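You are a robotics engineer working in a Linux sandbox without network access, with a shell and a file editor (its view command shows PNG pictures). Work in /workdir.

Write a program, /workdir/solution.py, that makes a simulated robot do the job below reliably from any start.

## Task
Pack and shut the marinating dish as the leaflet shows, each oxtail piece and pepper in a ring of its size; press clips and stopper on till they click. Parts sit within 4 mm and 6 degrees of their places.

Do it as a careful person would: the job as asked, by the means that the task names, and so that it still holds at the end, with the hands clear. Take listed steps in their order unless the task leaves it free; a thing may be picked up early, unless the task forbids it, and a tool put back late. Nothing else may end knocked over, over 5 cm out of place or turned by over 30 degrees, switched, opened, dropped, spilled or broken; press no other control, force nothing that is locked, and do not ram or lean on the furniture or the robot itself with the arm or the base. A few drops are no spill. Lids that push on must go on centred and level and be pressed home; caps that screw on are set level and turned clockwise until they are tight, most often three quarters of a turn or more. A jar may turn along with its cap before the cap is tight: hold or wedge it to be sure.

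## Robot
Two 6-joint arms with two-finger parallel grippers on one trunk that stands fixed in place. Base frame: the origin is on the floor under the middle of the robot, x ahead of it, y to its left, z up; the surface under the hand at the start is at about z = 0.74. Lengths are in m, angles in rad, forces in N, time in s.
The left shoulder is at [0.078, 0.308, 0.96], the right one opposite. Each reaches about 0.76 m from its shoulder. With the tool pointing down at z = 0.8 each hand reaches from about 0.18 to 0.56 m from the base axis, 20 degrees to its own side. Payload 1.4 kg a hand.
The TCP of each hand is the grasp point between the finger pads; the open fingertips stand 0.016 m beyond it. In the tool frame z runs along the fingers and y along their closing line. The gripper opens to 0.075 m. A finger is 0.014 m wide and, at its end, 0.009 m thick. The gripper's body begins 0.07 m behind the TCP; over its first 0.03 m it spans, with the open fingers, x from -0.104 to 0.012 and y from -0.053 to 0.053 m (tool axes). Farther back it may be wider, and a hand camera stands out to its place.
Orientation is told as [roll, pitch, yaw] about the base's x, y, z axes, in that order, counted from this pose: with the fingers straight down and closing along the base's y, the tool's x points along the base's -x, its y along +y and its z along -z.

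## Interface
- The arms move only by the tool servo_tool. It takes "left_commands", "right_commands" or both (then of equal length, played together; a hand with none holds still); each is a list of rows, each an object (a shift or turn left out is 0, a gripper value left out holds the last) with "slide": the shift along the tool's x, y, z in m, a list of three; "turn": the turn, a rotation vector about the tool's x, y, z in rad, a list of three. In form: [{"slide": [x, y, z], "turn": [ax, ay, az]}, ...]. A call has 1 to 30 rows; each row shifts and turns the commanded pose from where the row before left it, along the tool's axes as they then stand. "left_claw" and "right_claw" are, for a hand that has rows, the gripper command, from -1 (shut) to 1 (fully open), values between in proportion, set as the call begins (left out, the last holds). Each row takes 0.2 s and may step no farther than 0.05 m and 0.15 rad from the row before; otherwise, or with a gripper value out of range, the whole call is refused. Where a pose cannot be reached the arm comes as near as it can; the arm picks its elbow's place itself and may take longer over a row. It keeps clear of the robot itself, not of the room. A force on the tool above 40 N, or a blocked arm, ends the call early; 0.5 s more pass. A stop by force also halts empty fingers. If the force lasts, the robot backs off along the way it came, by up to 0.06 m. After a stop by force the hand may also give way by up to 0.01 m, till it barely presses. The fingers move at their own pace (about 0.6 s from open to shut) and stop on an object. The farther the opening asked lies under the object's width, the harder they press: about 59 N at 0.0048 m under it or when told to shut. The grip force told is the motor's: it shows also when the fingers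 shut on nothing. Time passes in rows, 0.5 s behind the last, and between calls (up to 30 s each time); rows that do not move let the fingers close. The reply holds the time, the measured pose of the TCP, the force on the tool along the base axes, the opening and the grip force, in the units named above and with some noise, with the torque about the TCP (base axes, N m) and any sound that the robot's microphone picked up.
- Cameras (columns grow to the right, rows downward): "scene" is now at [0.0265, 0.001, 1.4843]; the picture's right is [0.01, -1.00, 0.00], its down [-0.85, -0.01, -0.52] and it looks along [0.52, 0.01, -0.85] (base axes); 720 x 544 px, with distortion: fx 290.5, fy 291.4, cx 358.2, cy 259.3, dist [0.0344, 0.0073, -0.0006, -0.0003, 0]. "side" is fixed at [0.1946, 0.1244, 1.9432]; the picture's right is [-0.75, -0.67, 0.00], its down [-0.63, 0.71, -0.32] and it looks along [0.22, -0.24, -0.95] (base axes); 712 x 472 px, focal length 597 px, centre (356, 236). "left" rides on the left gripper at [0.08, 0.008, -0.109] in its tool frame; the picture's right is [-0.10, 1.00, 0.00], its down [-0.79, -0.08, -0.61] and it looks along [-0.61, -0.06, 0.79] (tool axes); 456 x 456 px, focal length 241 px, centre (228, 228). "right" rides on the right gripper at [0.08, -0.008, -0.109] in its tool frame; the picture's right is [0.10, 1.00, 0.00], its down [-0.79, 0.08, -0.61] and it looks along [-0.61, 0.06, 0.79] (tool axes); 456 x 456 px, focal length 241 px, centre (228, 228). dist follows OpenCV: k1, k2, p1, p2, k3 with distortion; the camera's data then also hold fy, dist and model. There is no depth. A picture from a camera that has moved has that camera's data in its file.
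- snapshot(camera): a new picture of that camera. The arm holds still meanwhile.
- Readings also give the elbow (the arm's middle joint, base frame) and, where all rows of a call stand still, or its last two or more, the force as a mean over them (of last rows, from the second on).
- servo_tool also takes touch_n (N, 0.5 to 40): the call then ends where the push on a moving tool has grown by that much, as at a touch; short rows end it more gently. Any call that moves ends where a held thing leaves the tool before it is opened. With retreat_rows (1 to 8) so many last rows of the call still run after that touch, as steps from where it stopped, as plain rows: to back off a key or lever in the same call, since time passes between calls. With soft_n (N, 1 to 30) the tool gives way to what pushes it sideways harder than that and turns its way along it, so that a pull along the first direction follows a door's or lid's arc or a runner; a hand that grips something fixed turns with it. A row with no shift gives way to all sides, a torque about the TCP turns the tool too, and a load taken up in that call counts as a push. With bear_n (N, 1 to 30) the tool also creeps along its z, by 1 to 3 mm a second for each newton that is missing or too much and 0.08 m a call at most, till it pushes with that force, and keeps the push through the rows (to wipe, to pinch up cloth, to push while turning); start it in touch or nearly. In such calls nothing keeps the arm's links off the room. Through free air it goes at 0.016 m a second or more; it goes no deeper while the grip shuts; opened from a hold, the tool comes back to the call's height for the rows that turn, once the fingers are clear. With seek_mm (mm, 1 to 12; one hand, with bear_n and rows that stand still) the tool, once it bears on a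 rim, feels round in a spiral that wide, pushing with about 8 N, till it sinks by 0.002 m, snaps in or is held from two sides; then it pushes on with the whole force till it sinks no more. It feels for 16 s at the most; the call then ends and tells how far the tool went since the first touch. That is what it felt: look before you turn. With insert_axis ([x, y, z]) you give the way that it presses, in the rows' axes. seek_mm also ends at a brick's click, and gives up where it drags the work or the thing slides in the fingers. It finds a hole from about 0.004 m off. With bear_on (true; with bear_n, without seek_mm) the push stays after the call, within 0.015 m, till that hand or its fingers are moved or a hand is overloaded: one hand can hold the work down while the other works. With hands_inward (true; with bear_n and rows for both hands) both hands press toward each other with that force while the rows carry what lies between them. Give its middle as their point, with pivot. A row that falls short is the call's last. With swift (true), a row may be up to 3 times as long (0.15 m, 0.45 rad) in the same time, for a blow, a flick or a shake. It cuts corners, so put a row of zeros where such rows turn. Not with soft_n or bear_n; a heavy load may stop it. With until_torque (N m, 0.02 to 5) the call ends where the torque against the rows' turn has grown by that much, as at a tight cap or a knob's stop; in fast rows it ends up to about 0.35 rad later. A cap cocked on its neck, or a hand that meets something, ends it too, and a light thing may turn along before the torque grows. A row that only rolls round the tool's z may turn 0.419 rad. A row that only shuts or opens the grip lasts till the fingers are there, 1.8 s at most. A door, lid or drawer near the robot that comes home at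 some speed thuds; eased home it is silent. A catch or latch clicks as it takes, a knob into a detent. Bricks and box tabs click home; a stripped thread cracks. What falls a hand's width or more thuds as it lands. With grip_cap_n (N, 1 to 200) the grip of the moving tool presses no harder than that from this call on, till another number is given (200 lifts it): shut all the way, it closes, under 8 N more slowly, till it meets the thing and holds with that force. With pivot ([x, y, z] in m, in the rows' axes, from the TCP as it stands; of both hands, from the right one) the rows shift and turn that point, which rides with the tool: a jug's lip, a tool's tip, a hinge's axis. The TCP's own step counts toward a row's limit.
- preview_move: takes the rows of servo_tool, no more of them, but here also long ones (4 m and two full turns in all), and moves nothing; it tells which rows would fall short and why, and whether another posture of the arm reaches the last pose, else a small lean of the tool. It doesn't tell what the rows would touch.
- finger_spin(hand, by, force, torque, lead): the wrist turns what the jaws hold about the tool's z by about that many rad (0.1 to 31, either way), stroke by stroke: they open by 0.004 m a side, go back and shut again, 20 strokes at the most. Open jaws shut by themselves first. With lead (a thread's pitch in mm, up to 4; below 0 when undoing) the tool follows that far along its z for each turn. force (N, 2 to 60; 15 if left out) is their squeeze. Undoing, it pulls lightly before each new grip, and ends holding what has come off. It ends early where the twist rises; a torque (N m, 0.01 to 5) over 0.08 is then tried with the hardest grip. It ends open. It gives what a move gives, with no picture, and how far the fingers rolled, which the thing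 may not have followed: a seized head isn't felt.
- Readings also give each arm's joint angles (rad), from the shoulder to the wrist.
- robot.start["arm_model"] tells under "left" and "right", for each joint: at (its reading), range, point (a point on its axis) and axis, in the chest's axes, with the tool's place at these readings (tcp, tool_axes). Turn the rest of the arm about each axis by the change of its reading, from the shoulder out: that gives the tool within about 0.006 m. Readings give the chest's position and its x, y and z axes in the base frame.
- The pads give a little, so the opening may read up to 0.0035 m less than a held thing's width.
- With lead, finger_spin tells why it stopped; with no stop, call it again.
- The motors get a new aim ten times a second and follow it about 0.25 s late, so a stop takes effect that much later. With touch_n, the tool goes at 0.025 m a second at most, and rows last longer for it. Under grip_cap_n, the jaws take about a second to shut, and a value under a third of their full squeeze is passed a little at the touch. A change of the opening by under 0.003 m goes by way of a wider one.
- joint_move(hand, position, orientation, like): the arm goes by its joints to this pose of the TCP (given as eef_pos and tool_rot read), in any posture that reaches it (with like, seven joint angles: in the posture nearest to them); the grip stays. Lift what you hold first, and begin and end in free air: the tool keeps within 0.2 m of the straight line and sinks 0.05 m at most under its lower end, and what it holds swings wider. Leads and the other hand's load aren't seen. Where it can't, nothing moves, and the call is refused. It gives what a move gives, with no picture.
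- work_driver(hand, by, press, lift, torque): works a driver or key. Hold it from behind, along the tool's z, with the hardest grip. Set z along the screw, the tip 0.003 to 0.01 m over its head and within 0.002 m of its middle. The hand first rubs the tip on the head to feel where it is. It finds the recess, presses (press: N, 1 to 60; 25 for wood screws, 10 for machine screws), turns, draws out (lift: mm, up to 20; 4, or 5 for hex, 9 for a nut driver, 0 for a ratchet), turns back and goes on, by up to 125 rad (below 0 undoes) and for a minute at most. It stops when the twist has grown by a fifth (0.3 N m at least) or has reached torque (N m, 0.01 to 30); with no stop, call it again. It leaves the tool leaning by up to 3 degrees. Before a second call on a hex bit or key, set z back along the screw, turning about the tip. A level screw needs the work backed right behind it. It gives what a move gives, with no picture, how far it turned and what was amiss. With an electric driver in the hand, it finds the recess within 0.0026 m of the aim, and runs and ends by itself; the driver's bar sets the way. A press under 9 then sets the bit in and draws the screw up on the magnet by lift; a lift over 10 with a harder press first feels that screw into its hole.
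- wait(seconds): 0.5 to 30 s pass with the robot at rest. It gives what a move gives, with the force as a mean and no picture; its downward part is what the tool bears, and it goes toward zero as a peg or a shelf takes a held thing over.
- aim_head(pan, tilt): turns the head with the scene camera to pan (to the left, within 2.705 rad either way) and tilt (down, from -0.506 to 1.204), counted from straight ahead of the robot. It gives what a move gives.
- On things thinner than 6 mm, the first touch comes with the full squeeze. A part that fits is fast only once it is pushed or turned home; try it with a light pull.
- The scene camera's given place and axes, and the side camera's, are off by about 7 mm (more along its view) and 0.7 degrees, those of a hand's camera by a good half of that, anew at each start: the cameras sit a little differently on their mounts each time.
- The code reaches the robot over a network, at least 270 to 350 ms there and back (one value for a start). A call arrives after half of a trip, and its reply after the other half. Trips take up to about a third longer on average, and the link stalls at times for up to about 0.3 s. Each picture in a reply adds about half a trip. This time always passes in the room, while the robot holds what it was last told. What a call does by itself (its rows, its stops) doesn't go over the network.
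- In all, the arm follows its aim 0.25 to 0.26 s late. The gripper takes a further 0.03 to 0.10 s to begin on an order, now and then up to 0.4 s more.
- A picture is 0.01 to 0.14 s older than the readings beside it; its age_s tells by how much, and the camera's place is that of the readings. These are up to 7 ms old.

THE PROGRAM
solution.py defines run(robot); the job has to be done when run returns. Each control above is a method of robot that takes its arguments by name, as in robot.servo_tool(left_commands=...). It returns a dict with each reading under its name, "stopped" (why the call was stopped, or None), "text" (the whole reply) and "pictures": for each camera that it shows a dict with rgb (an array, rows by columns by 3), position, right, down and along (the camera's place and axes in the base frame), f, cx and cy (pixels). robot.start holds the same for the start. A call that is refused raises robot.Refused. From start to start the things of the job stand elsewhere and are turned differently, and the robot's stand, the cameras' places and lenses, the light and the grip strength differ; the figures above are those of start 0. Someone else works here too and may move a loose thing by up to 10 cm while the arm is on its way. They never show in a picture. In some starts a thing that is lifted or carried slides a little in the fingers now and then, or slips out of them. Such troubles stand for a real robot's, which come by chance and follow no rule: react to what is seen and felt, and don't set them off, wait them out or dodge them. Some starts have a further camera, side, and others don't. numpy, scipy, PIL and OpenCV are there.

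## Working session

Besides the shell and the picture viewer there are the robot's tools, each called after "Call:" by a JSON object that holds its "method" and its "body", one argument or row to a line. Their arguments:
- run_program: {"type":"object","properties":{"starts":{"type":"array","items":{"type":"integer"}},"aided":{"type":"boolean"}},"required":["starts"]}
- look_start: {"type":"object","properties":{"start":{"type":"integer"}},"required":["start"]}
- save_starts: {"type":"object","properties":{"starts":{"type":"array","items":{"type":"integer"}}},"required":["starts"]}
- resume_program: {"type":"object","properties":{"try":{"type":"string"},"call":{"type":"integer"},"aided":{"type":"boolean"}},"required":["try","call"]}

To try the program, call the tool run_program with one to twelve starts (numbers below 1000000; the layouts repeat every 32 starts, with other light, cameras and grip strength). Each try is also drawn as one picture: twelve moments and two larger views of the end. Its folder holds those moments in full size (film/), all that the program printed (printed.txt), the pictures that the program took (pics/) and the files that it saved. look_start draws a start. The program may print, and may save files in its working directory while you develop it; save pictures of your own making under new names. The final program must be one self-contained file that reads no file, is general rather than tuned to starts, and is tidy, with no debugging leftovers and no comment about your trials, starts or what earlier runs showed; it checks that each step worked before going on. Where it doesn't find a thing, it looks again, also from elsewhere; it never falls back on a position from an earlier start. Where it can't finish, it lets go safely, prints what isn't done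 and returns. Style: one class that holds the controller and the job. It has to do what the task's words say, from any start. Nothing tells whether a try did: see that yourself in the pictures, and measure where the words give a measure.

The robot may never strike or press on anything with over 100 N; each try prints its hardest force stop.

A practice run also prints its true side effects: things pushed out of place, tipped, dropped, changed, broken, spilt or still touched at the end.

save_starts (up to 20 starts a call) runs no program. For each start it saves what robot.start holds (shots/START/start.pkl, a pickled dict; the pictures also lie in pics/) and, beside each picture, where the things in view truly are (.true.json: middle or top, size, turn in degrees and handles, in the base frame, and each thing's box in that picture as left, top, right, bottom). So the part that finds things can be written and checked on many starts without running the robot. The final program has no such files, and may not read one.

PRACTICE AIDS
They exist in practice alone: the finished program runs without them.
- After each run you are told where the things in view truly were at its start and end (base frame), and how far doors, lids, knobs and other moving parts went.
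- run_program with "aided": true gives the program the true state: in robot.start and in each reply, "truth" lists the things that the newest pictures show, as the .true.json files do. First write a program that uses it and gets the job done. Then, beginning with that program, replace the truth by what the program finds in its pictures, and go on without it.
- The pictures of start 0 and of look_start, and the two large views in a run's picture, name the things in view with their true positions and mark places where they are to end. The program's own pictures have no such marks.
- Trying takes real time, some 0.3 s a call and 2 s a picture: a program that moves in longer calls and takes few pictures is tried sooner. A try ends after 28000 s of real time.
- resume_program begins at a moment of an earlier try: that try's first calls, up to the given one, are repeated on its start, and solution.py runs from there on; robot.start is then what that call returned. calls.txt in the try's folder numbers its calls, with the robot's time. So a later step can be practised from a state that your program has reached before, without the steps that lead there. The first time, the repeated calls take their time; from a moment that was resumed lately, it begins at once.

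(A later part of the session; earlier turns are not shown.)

```bash
cd /workdir/dev; sed -n 143,182p src/b_vision.py; cat src/c_robot.py
```

```text
# ---------------------------------------------------------------- pictures

CELL = 0.002
NEAREST = 0.03
CHART = np.dstack(np.meshgrid(np.arange(0.1, 1.0, CELL), np.arange(-0.9, 0.9, CELL), 0.0))


class View:
    """A picture without distortion, the pose of its camera, and the pixels that the hand hides."""

    def __init__(self, picture, camera):
        self.camera, self.focal = camera, picture["f"]
        self.rgb = picture["rgb"]
        self.centre = np.array([picture["cx"], picture["cy"]]) - 0.5
        if "dist" in picture:
            lens = np.array([[self.focal, 0, self.centre[0]], [0, picture["fy"], self.centre[1]], [0, 0, 1]])
            ideal = lens.copy()
            ideal[1, 1] = self.focal
            self.rgb = cv2.undistort(self.rgb, lens, np.asarray(picture["dist"]), None, ideal)
        self.smooth = cv2.GaussianBlur(self.rgb.astype(np.float32), (0, 0), 0.6) + 6
        self.hues = np.moveaxis(3 * self.smooth / self.smooth.sum(-1, keepdims=True), -1, 0)
        self.hidden = np.ones(self.rgb.shape[:2], np.uint8)
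        self.hidden[3:-3, 3:-3] = 0
        self.maps = {}

    def local(self, points):
        return (points - self.camera[:3, 3]) @ self.camera[:3, :3]

    def pixels(self, points):
        local = self.local(points)
        return local[..., :2] / np.maximum(local[..., 2:], 0.005) * self.focal + self.centre

    def on_level(self, pixels, height):
        pixels = np.asarray(pixels, float)
        rays = np.dstack([(np.atleast_2d(pixels)[None] - self.centre) / self.focal, [[1.0] * len(np.atleast_2d(pixels))]])
        rays = rays[0] @ self.camera[:3, :3].T
        points = self.camera[:3, 3] + rays * (height - self.camera[2, 3]) / np.minimum(rays[:, 2:], -0.02)
        return points.reshape(pixels.shape[:-1] + (3,))

    def hide(self, points):


# ---------------------------------------------------------------- the controller and the job

@dataclass(eq=False)
class Thing:
    kind: Kind
    pose: np.ndarray
    size: float = 0.0               # of its patch, as long as a hand's camera has not told its kind
    seat: "Site" = None             # where it is in the dish, once it is there
    tries: int = 0                  # how often it was put there

    def blocks(self):
        return [Block(self.pose @ shift(x * MM, y * MM, (low + high) / 2 * MM),
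                      np.array([half_x, half_y, (high - low) / 2]) * MM, corner * MM)
                for x, y, half_x, half_y, low, high, corner in self.kind.bulk]

    def hull(self):
        """Points round its bulk, in its own frame."""
        solids = [box(*bulk[:6]) if bulk[6] == 0 else lathe((bulk[2], bulk[4]), (bulk[2], bulk[5]), stretch=bulk[3] / bulk[2])[::2]
                  for bulk in self.kind.bulk]
        if self.kind in (RACK, LID):
            solids += [np.linspace(solids[0][a], solids[0][b], 9) for a, b in ((0, 2), (2, 6), (6, 4), (4, 0))]
        return np.vstack(solids)


@dataclass(eq=False)
class Site:
    """A place to put a thing: on a host that it moves with, or on the table."""
    host: Thing
    offset: np.ndarray
    depth: float = 0.0              # how far the thing sinks in, from where it could first touch
    final: bool = False

    def pose(self):
        return self.host.pose @ self.offset if self.host else self.offset


@dataclass
class Carry:
    cost: float
    thing: Thing = None
    site: Site = None
    hand: str = None
    grip: Grip = None
    facing: float = 0.0             # the hand's turn on the thing
    tilt: float = 0.0               # its lean, fingers forward
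    spin: float = 0.0               # the thing's turn on the site
    slide: np.ndarray = None        # where the dish is first dragged to, by this thing

    def grasp(self, shut=False):
        return self.grip.tool(self.facing, self.tilt, shut)


@dataclass
class Arm:
    aim: np.ndarray                 # the commanded pose
    mount: np.ndarray               # the camera in the tool's frame, as given
    swing: float                    # the last reading of the first joint
    slack: float = 0.0              # where in its play that joint lies, from -1 to 1
    errors: np.ndarray = field(default_factory=lambda: USUAL_ERRORS.copy())
    calibrated: bool = False
    parked: bool = False
    holds: Thing = None
    in_hand: np.ndarray = None      # the held thing in the tool's frame
    held_gap: float = 0.0
    came_from: np.ndarray = None    # where the held thing stood


# An arm's errors: six joint offsets, a step of its base, a step of its camera, and the play of its first joint.
USUAL_ERRORS = np.r_[0, 0, 0, 0.02, np.zeros(14), 0.002]
ERROR_SPREAD = np.r_[0.012, 0.015, 0.015, 0.05, 0.04, 0.05, [0.012] * 3, 0.012, 0.015, 0.001, [0.006] * 3, [0.007] * 3, 0.001]
OPEN_TIPS = np.array([[6.8, -39, 13.5], [6.8, 39, 13.5]]) * MM
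YAWS = np.arange(24) * 15 * DEG
TILTS = np.array([-30, -22, -15, -8, 0, 8, 16, 23, 30, 36, 42, 48, 54]) * DEG
SPINS = turn(2, YAWS)
EASY = 6.0          # a carry that costs more is weighed against two easier ones
PATIENCE = 14       # moves without progress before the job is given up
SLIDES = [(r * math.cos(a), r * math.sin(a), yaw * DEG) for r in (0.025, 0.042) for a in YAWS[::2] for yaw in (0, -10, 10)]
NUDGES = np.array([(0, 0), (0, 0), (1, 2), (-1, -2), (-1.5, 3.5), (1.5, -3.5)]) * MM     # tried in turn round a seat
HOVER = 0.045
STICTION = 0.0015   # by how much the first joint trails its command


class Setback(Exception):
    """A move did not go as planned; the step starts over with a fresh look. Things named after the message are lost."""


def camera_of(picture):
    pose = shift(*picture["position"])
    u, _, v = np.linalg.svd(np.c_[picture["right"], picture["down"], picture["along"]])
    pose[:3, :3] = u @ v
    return pose


def adjoint(pose):
    """Turns a small step in the axes of pose into the same step in the axes that pose is given in."""
    axes, (x, y, z) = pose[:3, :3], pose[:3, 3]
    return np.block([[axes, np.array([[0, -z, y], [z, 0, -x], [-y, x, 0]]) @ axes], [np.zeros((3, 3)), axes]])


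class DishPacker:
    def __init__(self, robot):
        self.robot = robot
        self.state = dict(robot.start)
        self.arms = {}
        for hand in SIDE:
            read = self.reading(hand)
            mount = np.linalg.solve(read, camera_of(robot.start["pictures"][hand]))
            self.arms[hand] = Arm(read, mount, inverse(hand, read)[0])
        self.things = []
        self.leaflets = []
        self.flanks = []
        self.heard = ""
        self.shunned = []               # (hand, pose) where a move went wrong
        self.food_checked = False
        self.slid = np.eye(4)           # the dish's pose, counted from where it stood

    # ------------------------------------------------------------ where the hands truly are

    def call(self, name, **arguments):
        reply = getattr(self.robot, name)(**arguments)
        self.state.update(reply)
        self.heard += str(reply.get("heard", ""))
        for hand, arm in self.arms.items():
            swing = inverse(hand, self.reading(hand))[0]
            if abs(swing - arm.swing) > 0.0003:
                arm.slack, arm.swing = np.clip(arm.slack - (swing - arm.swing) / USUAL_ERRORS[18], -1, 1), swing
        return reply

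    def reading(self, hand):
        roll, pitch, yaw = self.state[hand + "_tool_rot"]
        return upright(*self.state[hand + "_eef_pos"], yaw) @ turn(1, pitch) @ turn(0, roll) @ DOWN

    def gap(self, hand):
        return self.state[hand + "_finger_gap"]

    @staticmethod
    def base(hand, errors):
        return shift(*SHOULDER[hand]) @ step(errors[6:12]) @ shift(*-SHOULDER[hand])

    def true_tool(self, hand, q, slack, errors):
        return self.base(hand, errors) @ forward(hand, q + errors[:6] + np.eye(6)[0] * slack * errors[18])

    def tool(self, hand):
        arm = self.arms[hand]
        return self.true_tool(hand, inverse(hand, self.reading(hand)), arm.slack, arm.errors)

    def joints(self, hand, poses):
        """The joint readings at which the tool truly has these poses."""
        arm = self.arms[hand]
        q = inverse(hand, np.linalg.inv(self.base(hand, arm.errors)) @ poses)
        return q - arm.errors[:6] - np.eye(6)[0] * arm.slack * arm.errors[18]

    def strain(self, hand, poses, spare=1.0):
        """A cost that grows toward the joints' limits and is infinite where the poses are out of reach."""
        q = self.joints(hand, poses)
        room = np.minimum(q - LOWEST, HIGHEST - q).min(-1) - 0.07 * spare
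        bend = q[..., 2] + min(self.arms[hand].errors[2], 0) - CRANK - 0.05 - 0.2 * spare
        return np.where((room < 0) | (bend < 0), np.inf, np.exp(-np.abs(room) / 0.1) + np.exp(-np.abs(bend) / 0.2))

    def room(self, hand, poses, gap, without=(), load=None, enough=0.05):
        """How far the gripper at these poses, with the points of its load, keeps from everything else."""
        own = GRIPPER + GRIPPER_OPENS * gap
        points = spread_over(poses, own if load is None else np.vstack([own, load]))
        blocks = self.leaflets + self.flanks + [b for thing in self.things if thing not in without for b in thing.blocks()]
        least = clearance(points, blocks, enough)
        near = poses[:, 0, 3] < 0.36
        if near.any():
            x, y, z = np.moveaxis(spread_over(forward(hand, self.joints(hand, poses[near]).T), own), -1, 0)
            post = np.hypot(x - SHOULDER[hand][0], y - SHOULDER[hand][1]) - 0.072
            trunk = np.minimum(post, np.maximum.reduce([x - 0.16, z - 0.855, np.abs(y) - 0.44])).min(1)
            least[near] = np.minimum(least[near], np.maximum(2 * trunk, trunk))
        return least

    # ------------------------------------------------------------ moving

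    def drive(self, hand, aims, rest=1, gap=None, **options):
        """Command these poses, one a row, then rest; False if the move was cut short."""
        arm = self.arms[hand]
        twists = [between(a, b) for a, b in zip([arm.aim] + aims, aims)]
        rows = [{"slide": t[:3].tolist(), "turn": t[3:].tolist()} for t in twists] + [{}] * rest
        if gap is not None:
            options[hand + "_claw"] = float(np.clip(2 * gap / WIDEST - 1, -1, 1))
        for first in range(0, len(rows), 30):
            reply = self.call("servo_tool", **{hand + "_commands": rows[first:first + 30]}, **options)
            if reply["stopped"] or "out of reach" in reply["text"] or "would meet" in reply["text"]:
                arm.aim = self.reading(hand)
                return False
        arm.aim = aims[-1] if aims else arm.aim
        return True

    def lag(self, hand):
        return inverse(hand, self.arms[hand].aim) - inverse(hand, self.reading(hand))

    def glide(self, hand, poses, pace=0.035, end_lag=None, **options):
        """Lead the tool through these poses, starting and ending gently; pace is the longest row."""
        arm = self.arms[hand]
        now = inverse(hand, self.reading(hand))
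        path = np.vstack([now, self.joints(hand, np.array(poses))])
        lag = self.lag(hand)
        swing = path[-1, 0] - now[0]
        if abs(swing) > 0.0008 and end_lag is None:
            lag[0] = math.copysign(max(STICTION, lag[0] * np.sign(swing)), swing)
        change = 0 if end_lag is None else end_lag - lag
        marks = [forward(hand, q) for q in path]
        hops = np.array([between(a, b) for a, b in zip(marks, marks[1:])])
        rows = np.maximum(np.linalg.norm(hops[:, :3], axis=1) / pace, np.linalg.norm(hops[:, 3:], axis=1) / 0.125)
        rows = np.r_[0, np.cumsum(rows + 1e-6)]
        count = math.ceil(rows[-1] + 1.5 * min(rows[-1], 1.5) + np.abs(change).sum() / 0.05)
        speed = np.minimum(np.minimum(np.arange(count), np.arange(count)[::-1]) * 0.35 + 0.3, 1)
        share = np.cumsum(speed) / speed.sum()
        aims = [np.array([np.interp(s * rows[-1], rows, column) for column in path.T]) + lag + change * s
                for s in share]
        arm.parked = False
        return self.drive(hand, [forward(hand, q) for q in aims], **options)

    def straight(self, hand, goal, pace=0.02, **options):
        start = self.tool(hand)
        twist = between(start, goal)
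        count = int(np.linalg.norm(twist[:3]) / 0.01) + 1
        return self.glide(hand, [start @ step(twist * (k + 1) / count) for k in range(count)], pace, **options)

    def lower(self, hand, goal, heights, **options):
        """Sink slowly to these heights over the goal; each stage takes out the miss of the one before."""
        for height in heights:
            if not self.straight(hand, shift(z=height) @ goal, 0.007, **options):
                raise Setback("the " + hand + " hand met something on its way down")
        return self.height(hand, goal)

    def height(self, hand, goal):
        return self.tool(hand)[2, 3] - goal[2, 3]

    def push(self, hand, goal, lag, force, sway=0.0):
        """Bear down on what the tool has met over the goal, while a sideways force goes once round; then let up."""
        q = self.joints(hand, shift(z=self.height(hand, goal)) @ goal)
        start, forces = inverse(hand, self.arms[hand].aim), [(0, 0, -force)]
        if sway:
            forces = [(sway * math.cos(a), sway * math.sin(a), -force) for a in np.arange(13) * 36 * DEG] + forces
        aims = q + lag + np.array(forces) @ give(hand, q).T
        aims = np.vstack([np.linspace(start, aims[0], 3 + int(np.abs(aims[0] - start).sum() / 0.07))[1:], aims[1:]])
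        self.drive(hand, [forward(hand, aim) for aim in aims], 2)
        self.glide(hand, [self.tool(hand)], end_lag=lag)
        return self.height(hand, goal)

    def travel(self, hand, goal, gap=None):
        """Go to the goal through free air, in an arc about the shoulder that keeps a load level."""
        arm = self.arms[hand]

        def polar(pose):
            x, y, _ = pose[:3, 3] - SHOULDER[hand]
            yaw, pitch, roll = Rotation.from_matrix((pose @ DOWN)[:3, :3]).as_euler("ZYX")
            return np.array([math.atan2(y, x), math.hypot(x, y), pose[2, 3], wrap(yaw - math.atan2(y, x)), pitch, roll])

        def poses_through(keys):
            keys = np.vstack([np.linspace(a, b, 2 + int(np.abs((b - a) * (25, 70, 70, 9, 9, 9)).max()))[1:]
                              for a, b in zip(keys, keys[1:])])
            poses = turn(2, keys[:, 0] + keys[:, 3]) @ turn(1, keys[:, 4]) @ turn(0, keys[:, 5]) @ DOWN
            poses[:, :2, 3] = SHOULDER[hand][:2] + keys[:, 1:2] * np.c_[np.cos(keys[:, 0]), np.sin(keys[:, 0])]
            poses[:, 2, 3] = keys[:, 2]
            return poses

        def raised(key, height, radius):
            top = np.r_[key[0], np.clip(key[1], 0.3, radius), max(key[2], height), key[3:]]
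            return [key, key + (top - key) * (0, 0.15, 0.6, 0, 0, 0), top]

        first, last = polar(self.tool(hand)), polar(goal)
        load = apply(arm.in_hand, arm.holds.hull()) if arm.holds else None
        width = max(self.gap(hand), gap or 0)
        routes = [[first, last]] + [raised(first, height, radius) + raised(last, height, radius)[::-1]
                                    for radius in (0.7, 0.5, 0.44, 0.38, 0.32) for height in (0.86, 0.89, 0.93)]
        ends = self.room(hand, np.array([self.tool(hand), goal]), width, [arm.holds], load)
        best, most = None, -np.inf
        for keys in routes:
            poses = poses_through(keys)
            if np.isfinite(self.strain(hand, poses[1:-1], 0.0)).all():
                away = [np.linalg.norm(poses[:, :3, 3] - end[:3, 3], axis=1) for end in (self.tool(hand), goal)]
                wanted = np.minimum(np.minimum(ends[0] + 0.15 * away[0], ends[1] + 0.15 * away[1]) - 0.003, 0.024)
                spare = (self.room(hand, poses, width, [arm.holds], load) - wanted).min()
                if spare > most:
                    best, most = poses, spare
                if spare > 0:
                    break
        if best is None or most < -0.012:
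            raise Setback("no free way for the " + hand + " hand")
        if not self.glide(hand, best, 0.03 if arm.holds else 0.042, end_lag=0, gap=gap):
            raise Setback("the " + hand + " hand was stopped on its way")

    def park(self, hand):
        if not self.arms[hand].parked:
            self.travel(hand, upright(*SHOULDER[hand], -SIDE[hand] * 95 * DEG) @ shift(0.3) @ DOWN)
            self.arms[hand].parked = True

    # ------------------------------------------------------------ looking with a hand

    def look(self, hand):
        arm = self.arms[hand]
        picture = self.call("snapshot", camera=hand)["pictures"][hand]
        view = View(picture, None)
        view.joints, view.slack = inverse(hand, camera_of(picture) @ np.linalg.inv(arm.mount)), arm.slack
        view.tool = self.true_tool(hand, view.joints, view.slack, arm.errors)
        view.camera = view.tool @ arm.mount @ step(arm.errors[12:18])
        for side in (1, -1):
            finger = apply(view.tool, (FINGER + (0, self.gap(hand) / 2, 0)) * (1, side, 1))
            view.hide(finger[:8])
            view.hide(finger[4:])
        view.hidden[285:] = 1
        return view

    def viewpoints(self, hand, points, margin=0.03):
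        """Tool poses from which the camera sees these points, and a cost for each."""
        arm = self.arms[hand]
        middle = points.mean(0)
        mount = arm.mount @ step(arm.errors[12:18])
        x, y, _ = middle - SHOULDER[hand]
        yaw, tilt, roll, distance = (a.ravel() for a in np.meshgrid(
            np.arange(-105, 106, 15) * DEG, np.arange(-25, 36, 12) * DEG, np.array([-18, 0, 18]) * DEG,
            [0.17, 0.21, 0.25, 0.30, 0.36]))
        poses = turn(2, math.atan2(y, x) + yaw) @ turn(1, -tilt) @ turn(0, roll) @ DOWN
        ray = mount[:3, :3] @ (0, -0.44, 0.9)
        poses[:, :3, 3] = middle - (poses[:, :3, :3] @ (mount[:3, 3] + ray * distance[:, None])[..., None])[..., 0]
        cameras = poses @ mount
        local = (points - cameras[:, None, :3, 3]) @ cameras[:, :3, :3]
        right, down = local[..., 0] / local[..., 2], local[..., 1] / local[..., 2]
        in_view = ((np.abs(right) < 0.88) & (down > -0.88) & (down < -0.17) & (local[..., 2] > 0)).mean(1)
        slant = np.arccos(np.clip((cameras[:, 2, 3] - middle[2]) / distance, -1, 1))
        cost = 4 * (1 - in_view) + (slant / (40 * DEG)) ** 2 + distance / 0.12 + self.strain(hand, poses)
        keep = np.argsort(cost)[:min(500, np.isfinite(cost).sum())]
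        if len(keep):
            load = apply(arm.in_hand, arm.holds.hull()) if arm.holds else None
            keep = keep[self.room(hand, poses[keep], WIDEST, [arm.holds], load) > margin]
        if not len(keep):
            raise Setback("no place to look from")
        return poses[keep], cost[keep]

    def go_and_look(self, hand, points, unlike=(), margin=0.03, near=None):
        """Take a picture of these points, from a posture unlike those of the given views and near the given pose."""
        poses, cost = self.viewpoints(hand, points, margin)
        q = self.joints(hand, poses)
        cost = cost + (0.3 if near is None else 1.0) * np.abs(q - self.joints(hand, self.tool(hand) if near is None else near)).max(1)
        for view in unlike:
            cost = cost + 4 * np.exp(-np.linalg.norm((q - view.joints) * (2, 1, 1, 1.5, 2, 1), axis=1) ** 2 / 1.2)
        self.travel(hand, poses[cost.argmin()], None if self.arms[hand].holds else WIDEST)
        return self.look(hand)

    # ------------------------------------------------------------ learning an arm's errors

    def learn(self, hand, landmark, sights, tips):
        """Solve for the arm's errors from its sights of the landmark and of the fingertips."""
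        arm = self.arms[hand]

        def misses(x):
            mount = arm.mount @ step(x[12:18])
            out = [(x[:19] - USUAL_ERRORS) / ERROR_SPREAD, x[19:] / (0.002, 0.002, 0.0005, 0.001, 0.001, 0.01)]
            for q, slack, seen, whiten in sights:
                out.append(whiten @ between(self.true_tool(hand, q, slack, x) @ mount @ seen, landmark @ step(x[19:])))
            if tips is not None:
                local = apply(np.linalg.inv(mount), OPEN_TIPS)
                out.append((local[:, :2] / local[:, 2:] - tips).ravel() / 0.003)
            return np.concatenate(out)

        x = least_squares(misses, np.r_[arm.errors, np.zeros(6)], x_scale=0.01, loss="soft_l1", f_scale=2.5,
                          ftol=1e-4, max_nfev=12).x
        arm.errors = x[:19]
        return landmark @ step(x[19:])

    def rack_from_head(self):
        view, rack = self.survey(), self.one(RACK)
        guess = search(RACK, view, rack.pose, 0.03, np.arange(-6, 7, 2) * DEG, 0.002)
        return fit(RACK, view, guess, [0.01, 0.01, 1e-4, 1e-4, 1e-4, 0.1], (3, 2, 2)).pose

    def calibrate(self, hand):
        """Look at the rack in several postures and at the fingertips, to learn where hand and camera truly are."""
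        arm, before, rack = self.arms[hand], self.rack_from_head(), self.one(RACK)
        landmark, looks = rack.pose if rack.seat else before, self.guise(rack, alone=True)
        arm.errors, pose = USUAL_ERRORS.copy(), landmark
        views, sights, tips = [], [], None
        while len(sights) < 6:
            if len(views) - len(sights) >= 4:
                raise Setback("the " + hand + " camera cannot make out the rack")
            view = self.go_and_look(hand, apply(pose, box(0, 0, 105, 65, PLATE, PLATE)), views, 0.03 if len(sights) > 1 else 0.045)
            views.append(view)
            guess = search(self.guise(rack), view, pose, 0.05, np.arange(-12, 13, 3) * DEG, 0.005)
            spread = [0.02, 0.02, 0.02, 0.07, 0.07, 0.1]
            guess = fit(self.guise(rack), view, guess, spread, (12, 10, 8, 5, 3)).pose
            sight = fit(looks, view, guess, spread, (5, 3, 2, 2))
            if sight.holes < 8 or sight.support < 0.45:
                continue
            seen = np.linalg.solve(view.camera, sight.pose)
            wobble = adjoint(np.linalg.inv(seen)) * np.repeat([0.4 * MM, 0.12 * DEG], 3)
            spread = np.linalg.inv(sight.weight + np.eye(6)) + wobble @ wobble.T
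            sights.append((view.joints, view.slack, seen, np.linalg.cholesky(np.linalg.inv(spread)).T))
            if len(sights) >= 5 and (pixels := fingertips([v.rgb for v in views])) is not None:
                tips = (pixels - view.centre) / view.focal
            pose = self.learn(hand, landmark, sights, tips)
        moved = between(before, self.rack_from_head())
        if np.linalg.norm(moved[:2]) > 0.004 or abs(moved[5]) > 2 * DEG:
            arm.errors = USUAL_ERRORS.copy()
            raise Setback("the rack was moved while the " + hand + " hand looked at it")
        arm.calibrated = True
```

```bash
cd /workdir/dev; cat src/d_survey.py
```

```text
    # ------------------------------------------------------------ knowing where things are

    def all(self, *kinds):
        return [thing for thing in self.things if thing.kind in kinds]

    def loose(self, *kinds):
        return [thing for thing in self.all(*kinds) if not thing.seat]

    def one(self, kind):
        if not self.all(kind):
            raise Setback("the " + kind.name + " is not to be seen")
        return self.all(kind)[0]

    def update(self, thing, pose):
        """Note a thing's new pose; the dish and all that is in or on it move as one."""
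        level = upright(pose[0, 3], pose[1, 3], thing.pose[2, 3], heading(pose))
        if thing.seat or thing.kind is DISH:
            change = level @ np.linalg.inv(upright(*thing.pose[:3, 3], heading(thing.pose)))
            for other in self.things:
                if other.seat or other.kind is DISH:
                    other.pose = change @ other.pose
        else:
            thing.pose = level

    def grounds(self, kind):
        """What a thing of this kind may stand on, highest first: (pose, half length, half width)."""
        out = [(lid.pose @ shift(z=LID_TOP * MM), 0.125, 0.082) for lid in self.all(LID) if kind not in (LID, RACK, TRAY)]
        for dish in self.all(DISH):
            if kind in (LID, RACK):
                out.append((dish.pose @ shift(z=(RIM - 4) * MM), 0.125, 0.082))
            elif kind is not TRAY:
                out.append((dish.pose @ shift(z=(FLOOR + PLATE) * MM), 0.121, 0.078))
        return out + [(tray.pose @ shift(z=0.004), 0.115, 0.072) for tray in self.all(TRAY) if kind is not TRAY]

    def spot(self, view, kinds):
        """The things of these kinds that the picture shows, best first; those that are known stay as they are."""
        kind, height = kinds[-1], kinds[-1].patch[1] * MM
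        dish = self.all(DISH)
        found = []
        for unlike, size, pose in patches(kind, view, TABLE):
            if kinds == OXTAIL:
                unlike = min(unlike, max(0.3, unlike - 0.35))
            pixel = view.pixels(pose[:3, 3] + (0, 0, height))
            if unlike > 0.6 or not -0.8 < pose[1, 3] < 0.58:
                continue
            same = [thing for thing in self.all(*kinds)
                    if np.linalg.norm((view.on_level(pixel, thing.pose[2, 3] + height) - thing.pose[:3, 3])[:2]) < 0.024]
            for ground, half_x, half_y in self.grounds(kind):
                point = view.on_level(pixel, ground[2, 3] + height) - (0, 0, height)
                if (np.abs(apply(np.linalg.inv(ground), point)[:2]) < (half_x, half_y)).all():
                    pose = upright(*point, heading(pose))
                    break
            far = max(0.0, apart(pose, dish[0].pose) - 0.45) if dish else 0.0
            found.append((0.0, same[0]) if same else (unlike + 3 * far, Thing(kind, pose, size)))
        return [thing for _, thing in sorted(found, key=lambda entry: entry[0]) if not thing.seat]

    def restock(self, view, kinds, everywhere=True):
        """Bring the list of loose things of these kinds up to date; the head's picture shows nearly all of the table."""
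        wanted = sum(COUNT[kind] for kind in kinds) - len(self.all(*kinds)) + len(self.loose(*kinds))
        if wanted:
            old, seen = self.loose(*kinds), self.spot(view, kinds)
            kept = list(dict.fromkeys(seen + old if everywhere else old + seen))[:wanted]
            self.things = [thing for thing in self.things if thing not in old] + kept
            for thing in kept:
                if thing not in old and thing.kind in (LID, TRAY):
                    turns = np.arange(0, 180, 3) if thing.kind is LID else np.arange(-9, 10, 3)
                    guess = search(thing.kind, view, thing.pose, 0.009, turns * DEG, 0.003)
                    thing.pose = fit(thing.kind, view, guess, [0.01, 0.01, 1e-4, 1e-4, 1e-4, 0.1], (3, 2)).pose
            self.rank_oxtail()

    def rank_oxtail(self):
        """Of the pieces whose size no hand has seen from close by, the smallest are taken for the small ones."""
        small = COUNT[SMALL] - sum(not thing.size for thing in self.all(SMALL))
        for rank, thing in enumerate(sorted((t for t in self.all(*OXTAIL) if t.size), key=lambda t: t.size)):
            thing.kind = SMALL if rank < small else LARGE

    def find_dish(self, view):
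        clear = view.hidden.copy()
        for thing in self.loose(LID, TRAY):
            if thing.pose[2, 3] < TABLE + 0.03:
                view.hide(apply(thing.pose, thing.hull()))
        known = self.all(DISH)
        if known:
            guess = search(DISH, view, known[0].pose, 0.16, np.arange(-40, 41, 5) * DEG, 0.008)
        else:
            guess = search(DISH, view, upright(0.42, -0.1, TABLE), 0.32, np.arange(0, 180, 7.5) * DEG, 0.012)
        guess = search(DISH, view, guess, 0.012, np.arange(-6, 7, 2) * DEG, 0.002)
        sight = fit(DISH, view, guess, [0.01, 0.01, 1e-4, 1e-4, 1e-4, 0.1], (3, 2))
        view.hidden = clear
        if sight.support < 0.5:
            return
        if not known:
            self.things.append(Thing(DISH, sight.pose))
        elif apart(sight.pose, known[0].pose) > 0.014 or abs(wrap(heading(sight.pose) - heading(known[0].pose))) > 4 * DEG:
            self.update(known[0], sight.pose)

    def hide_leaflets(self, view):
        for block in self.leaflets:
            face = apply(block.pose, [(-0.05, y, z) for y in (-0.215, 0.215) for z in (-0.15, 0.15)])
            if view.local(face)[:, 2].min() > 0.02:
                view.hide(face)

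    def survey(self):
        """Park both arms and see with the head's camera where everything is."""
        for hand in SIDE:
            self.park(hand)
        picture = self.call("snapshot", camera="scene")["pictures"]["scene"]
        view = View(picture, camera_of(picture))
        self.leaflets = self.leaflets or [Block(shift(*foot) @ turn(1, 31 * DEG) @ shift(0.05, 0, 0.15), np.array([0.05, 0.21, 0.15]))
                                          for foot in leaflet_feet(view)]
        self.hide_leaflets(view)
        first = not self.all(DISH)
        if not first:
            self.find_dish(view)
        for kind in (TRAY, RACK, LID):
            self.restock(view, (kind,))
        if first:
            self.find_dish(view)
        for kinds in ((PEPPER,), OXTAIL, (CLIP,), (STOPPER,)):
            self.restock(view, kinds)
        if self.things:
            span = np.vstack([apply(thing.pose, thing.hull()) for thing in self.things])[:, 1]
            self.flanks = [Block(shift(0.6, y, TABLE), np.array([0.42, 0.3, 0.11]))
                           for y in (max(span.max(), 0.3) + 0.42, min(span.min(), -0.5) - 0.42)]
        return view

    def scan(self, kinds):
        """Go over the table with the hands' cameras till all things of these kinds are found."""
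        def missing():
            return len(self.all(*kinds)) < sum(COUNT[kind] for kind in kinds)

        if missing():
            self.survey()
        for x, y in ((x, y) for x in (0.19, 0.4, 0.6) for y in (-0.28, -0.08, -0.48, 0.12, 0.32)):
            hand = "right" if y < 0 else "left"
            if missing() and self.arms[hand].calibrated:
                self.park(OTHER[hand])
                try:
                    view = self.go_and_look(hand, box(x / MM, y / MM, 60, 110, TABLE / MM, TABLE / MM))
                except Setback:
                    continue
                self.hide_leaflets(view)
                self.restock(view, kinds, everywhere=False)

    def in_dish(self, pose):
        return any((np.abs(between(dish.pose, pose)[:2]) < (0.125, 0.082)).all() for dish in self.all(DISH))

    def guise(self, thing, alone=False):
        """How the thing looks now: behind glass the rack is known by its rings, and parts that are joined are seen as one."""
        parts = [(thing, thing.kind.layers)]
        for rack in self.all(RACK):
            if rack.seat and thing.kind in (RACK, DISH) and not alone:
                parts = [(rack, [RING_WALLS]), (self.one(DISH), DISH.layers)]
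            elif thing is rack and self.in_dish(rack.pose) and rack.pose[2, 3] < TABLE + 0.04:
                parts = [(rack, [RING_WALLS])]
        if thing.kind is LID and thing.seat:
            parts += [(part, part.kind.layers) for part in self.all(DISH) + self.all(CLIP) if part.seat or part.kind is DISH]
        layers, holes = {}, None
        for part, shown in parts:
            place = np.linalg.solve(thing.pose, part.pose)
            for colour, least, solids in shown:
                layers.setdefault((colour, least if colour != "glass" else 0.05), []).extend(apply(place, s) for s in solids)
            holes = holes if part.kind.holes is None else apply(place, part.kind.holes)
        return replace(thing.kind, layers=[(*key, solids) for key, solids in layers.items()], holes=holes)

    def unobstructed(self, view, thing):
        """The picture without the pixels where other things are in front of this one."""
        view = copy.copy(view)
        view.hidden = view.hidden.copy()
        for other in self.things:
            held = any(arm.holds is other for arm in self.arms.values())
            upon = thing.kind in (RACK, DISH) and other.seat and other.kind in FOOD
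            if other is not thing and other.kind is not LID and (held or upon):
                view.hide(apply(other.pose, other.hull()))
        return view

    def locate(self, view, thing, span=0.024, free=False):
        """The thing's pose in a hand's picture, or None if it is not within about that span of where it should be."""
        kind, looks, view = thing.kind, self.guise(thing), self.unobstructed(view, thing)
        if kind in FLAT:
            spread = [0.01, 0.01, 0.012, 0.1, 0.1, 0.1] if free else [0.01, 0.01, 0.002, 0.01, 0.01, span * 4]
        else:
            spread = [0.01, 0.01, 0.001, 0.005, 0.005, 0.3 if kind.swing else 1e-4]
        yaws = np.linspace(-1, 1, 7 if kind.swing else 1) * kind.swing * (min(span / 0.024, 1) if kind in FLAT else 1)
        guesses = [search(looks, view, thing.pose, span, YAWS if kind in OXTAIL else yaws, min(0.003, span / 3))]
        if kind in OXTAIL:
            guesses = [search(looks, view, guesses[0] @ turn(2, yaw), 0.008, yaws[1::2], 0.002) for yaw in YAWS[::2]]
        reaches = (3, 2, 2) if span < 0.005 else (6, 5, 3, 2, 2) if kind in FLAT else (5, 3, 2)
        sights = [fit(looks, view, guess, spread, reaches) for guess in guesses]
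        sight = max(sights, key=lambda s: s.contrast + 0.02 * (not thing.size) * math.cos(heading(s.pose) - heading(thing.pose)))
        blur = np.sqrt(np.diag(np.linalg.inv(sight.weight + np.diag(np.power(spread, -2.0))))[:2]).max()
        least_seen, most_blur = (0.08, 0.003) if kind in FLAT else (0.5, 0.002)
        return sight.pose if sight.support > 0.45 and sight.seen > least_seen and blur < most_blur else None

    def look_closely(self, view, thing, span=0.024):
        """Bring a loose thing's pose up to date from a hand's picture, and tell the size of oxtail by its curry."""
        for _, size, pose in patches(LARGE, view, thing.pose[2, 3]) if thing.size and thing.kind in OXTAIL else ():
            whole = view.shows(view.pixels(apply(pose, lathe((size / 2 / MM + 5, 32))))).all()
            if thing.size and whole and size > 0.025 and apart(pose, thing.pose) < 0.028:
                thing.kind, thing.pose, thing.size = LARGE if size > 0.041 else SMALL, pose, 0.0
                self.rank_oxtail()
        pose = self.locate(view, thing, span)
        if pose is not None:
            self.update(thing, pose)
        return pose
```

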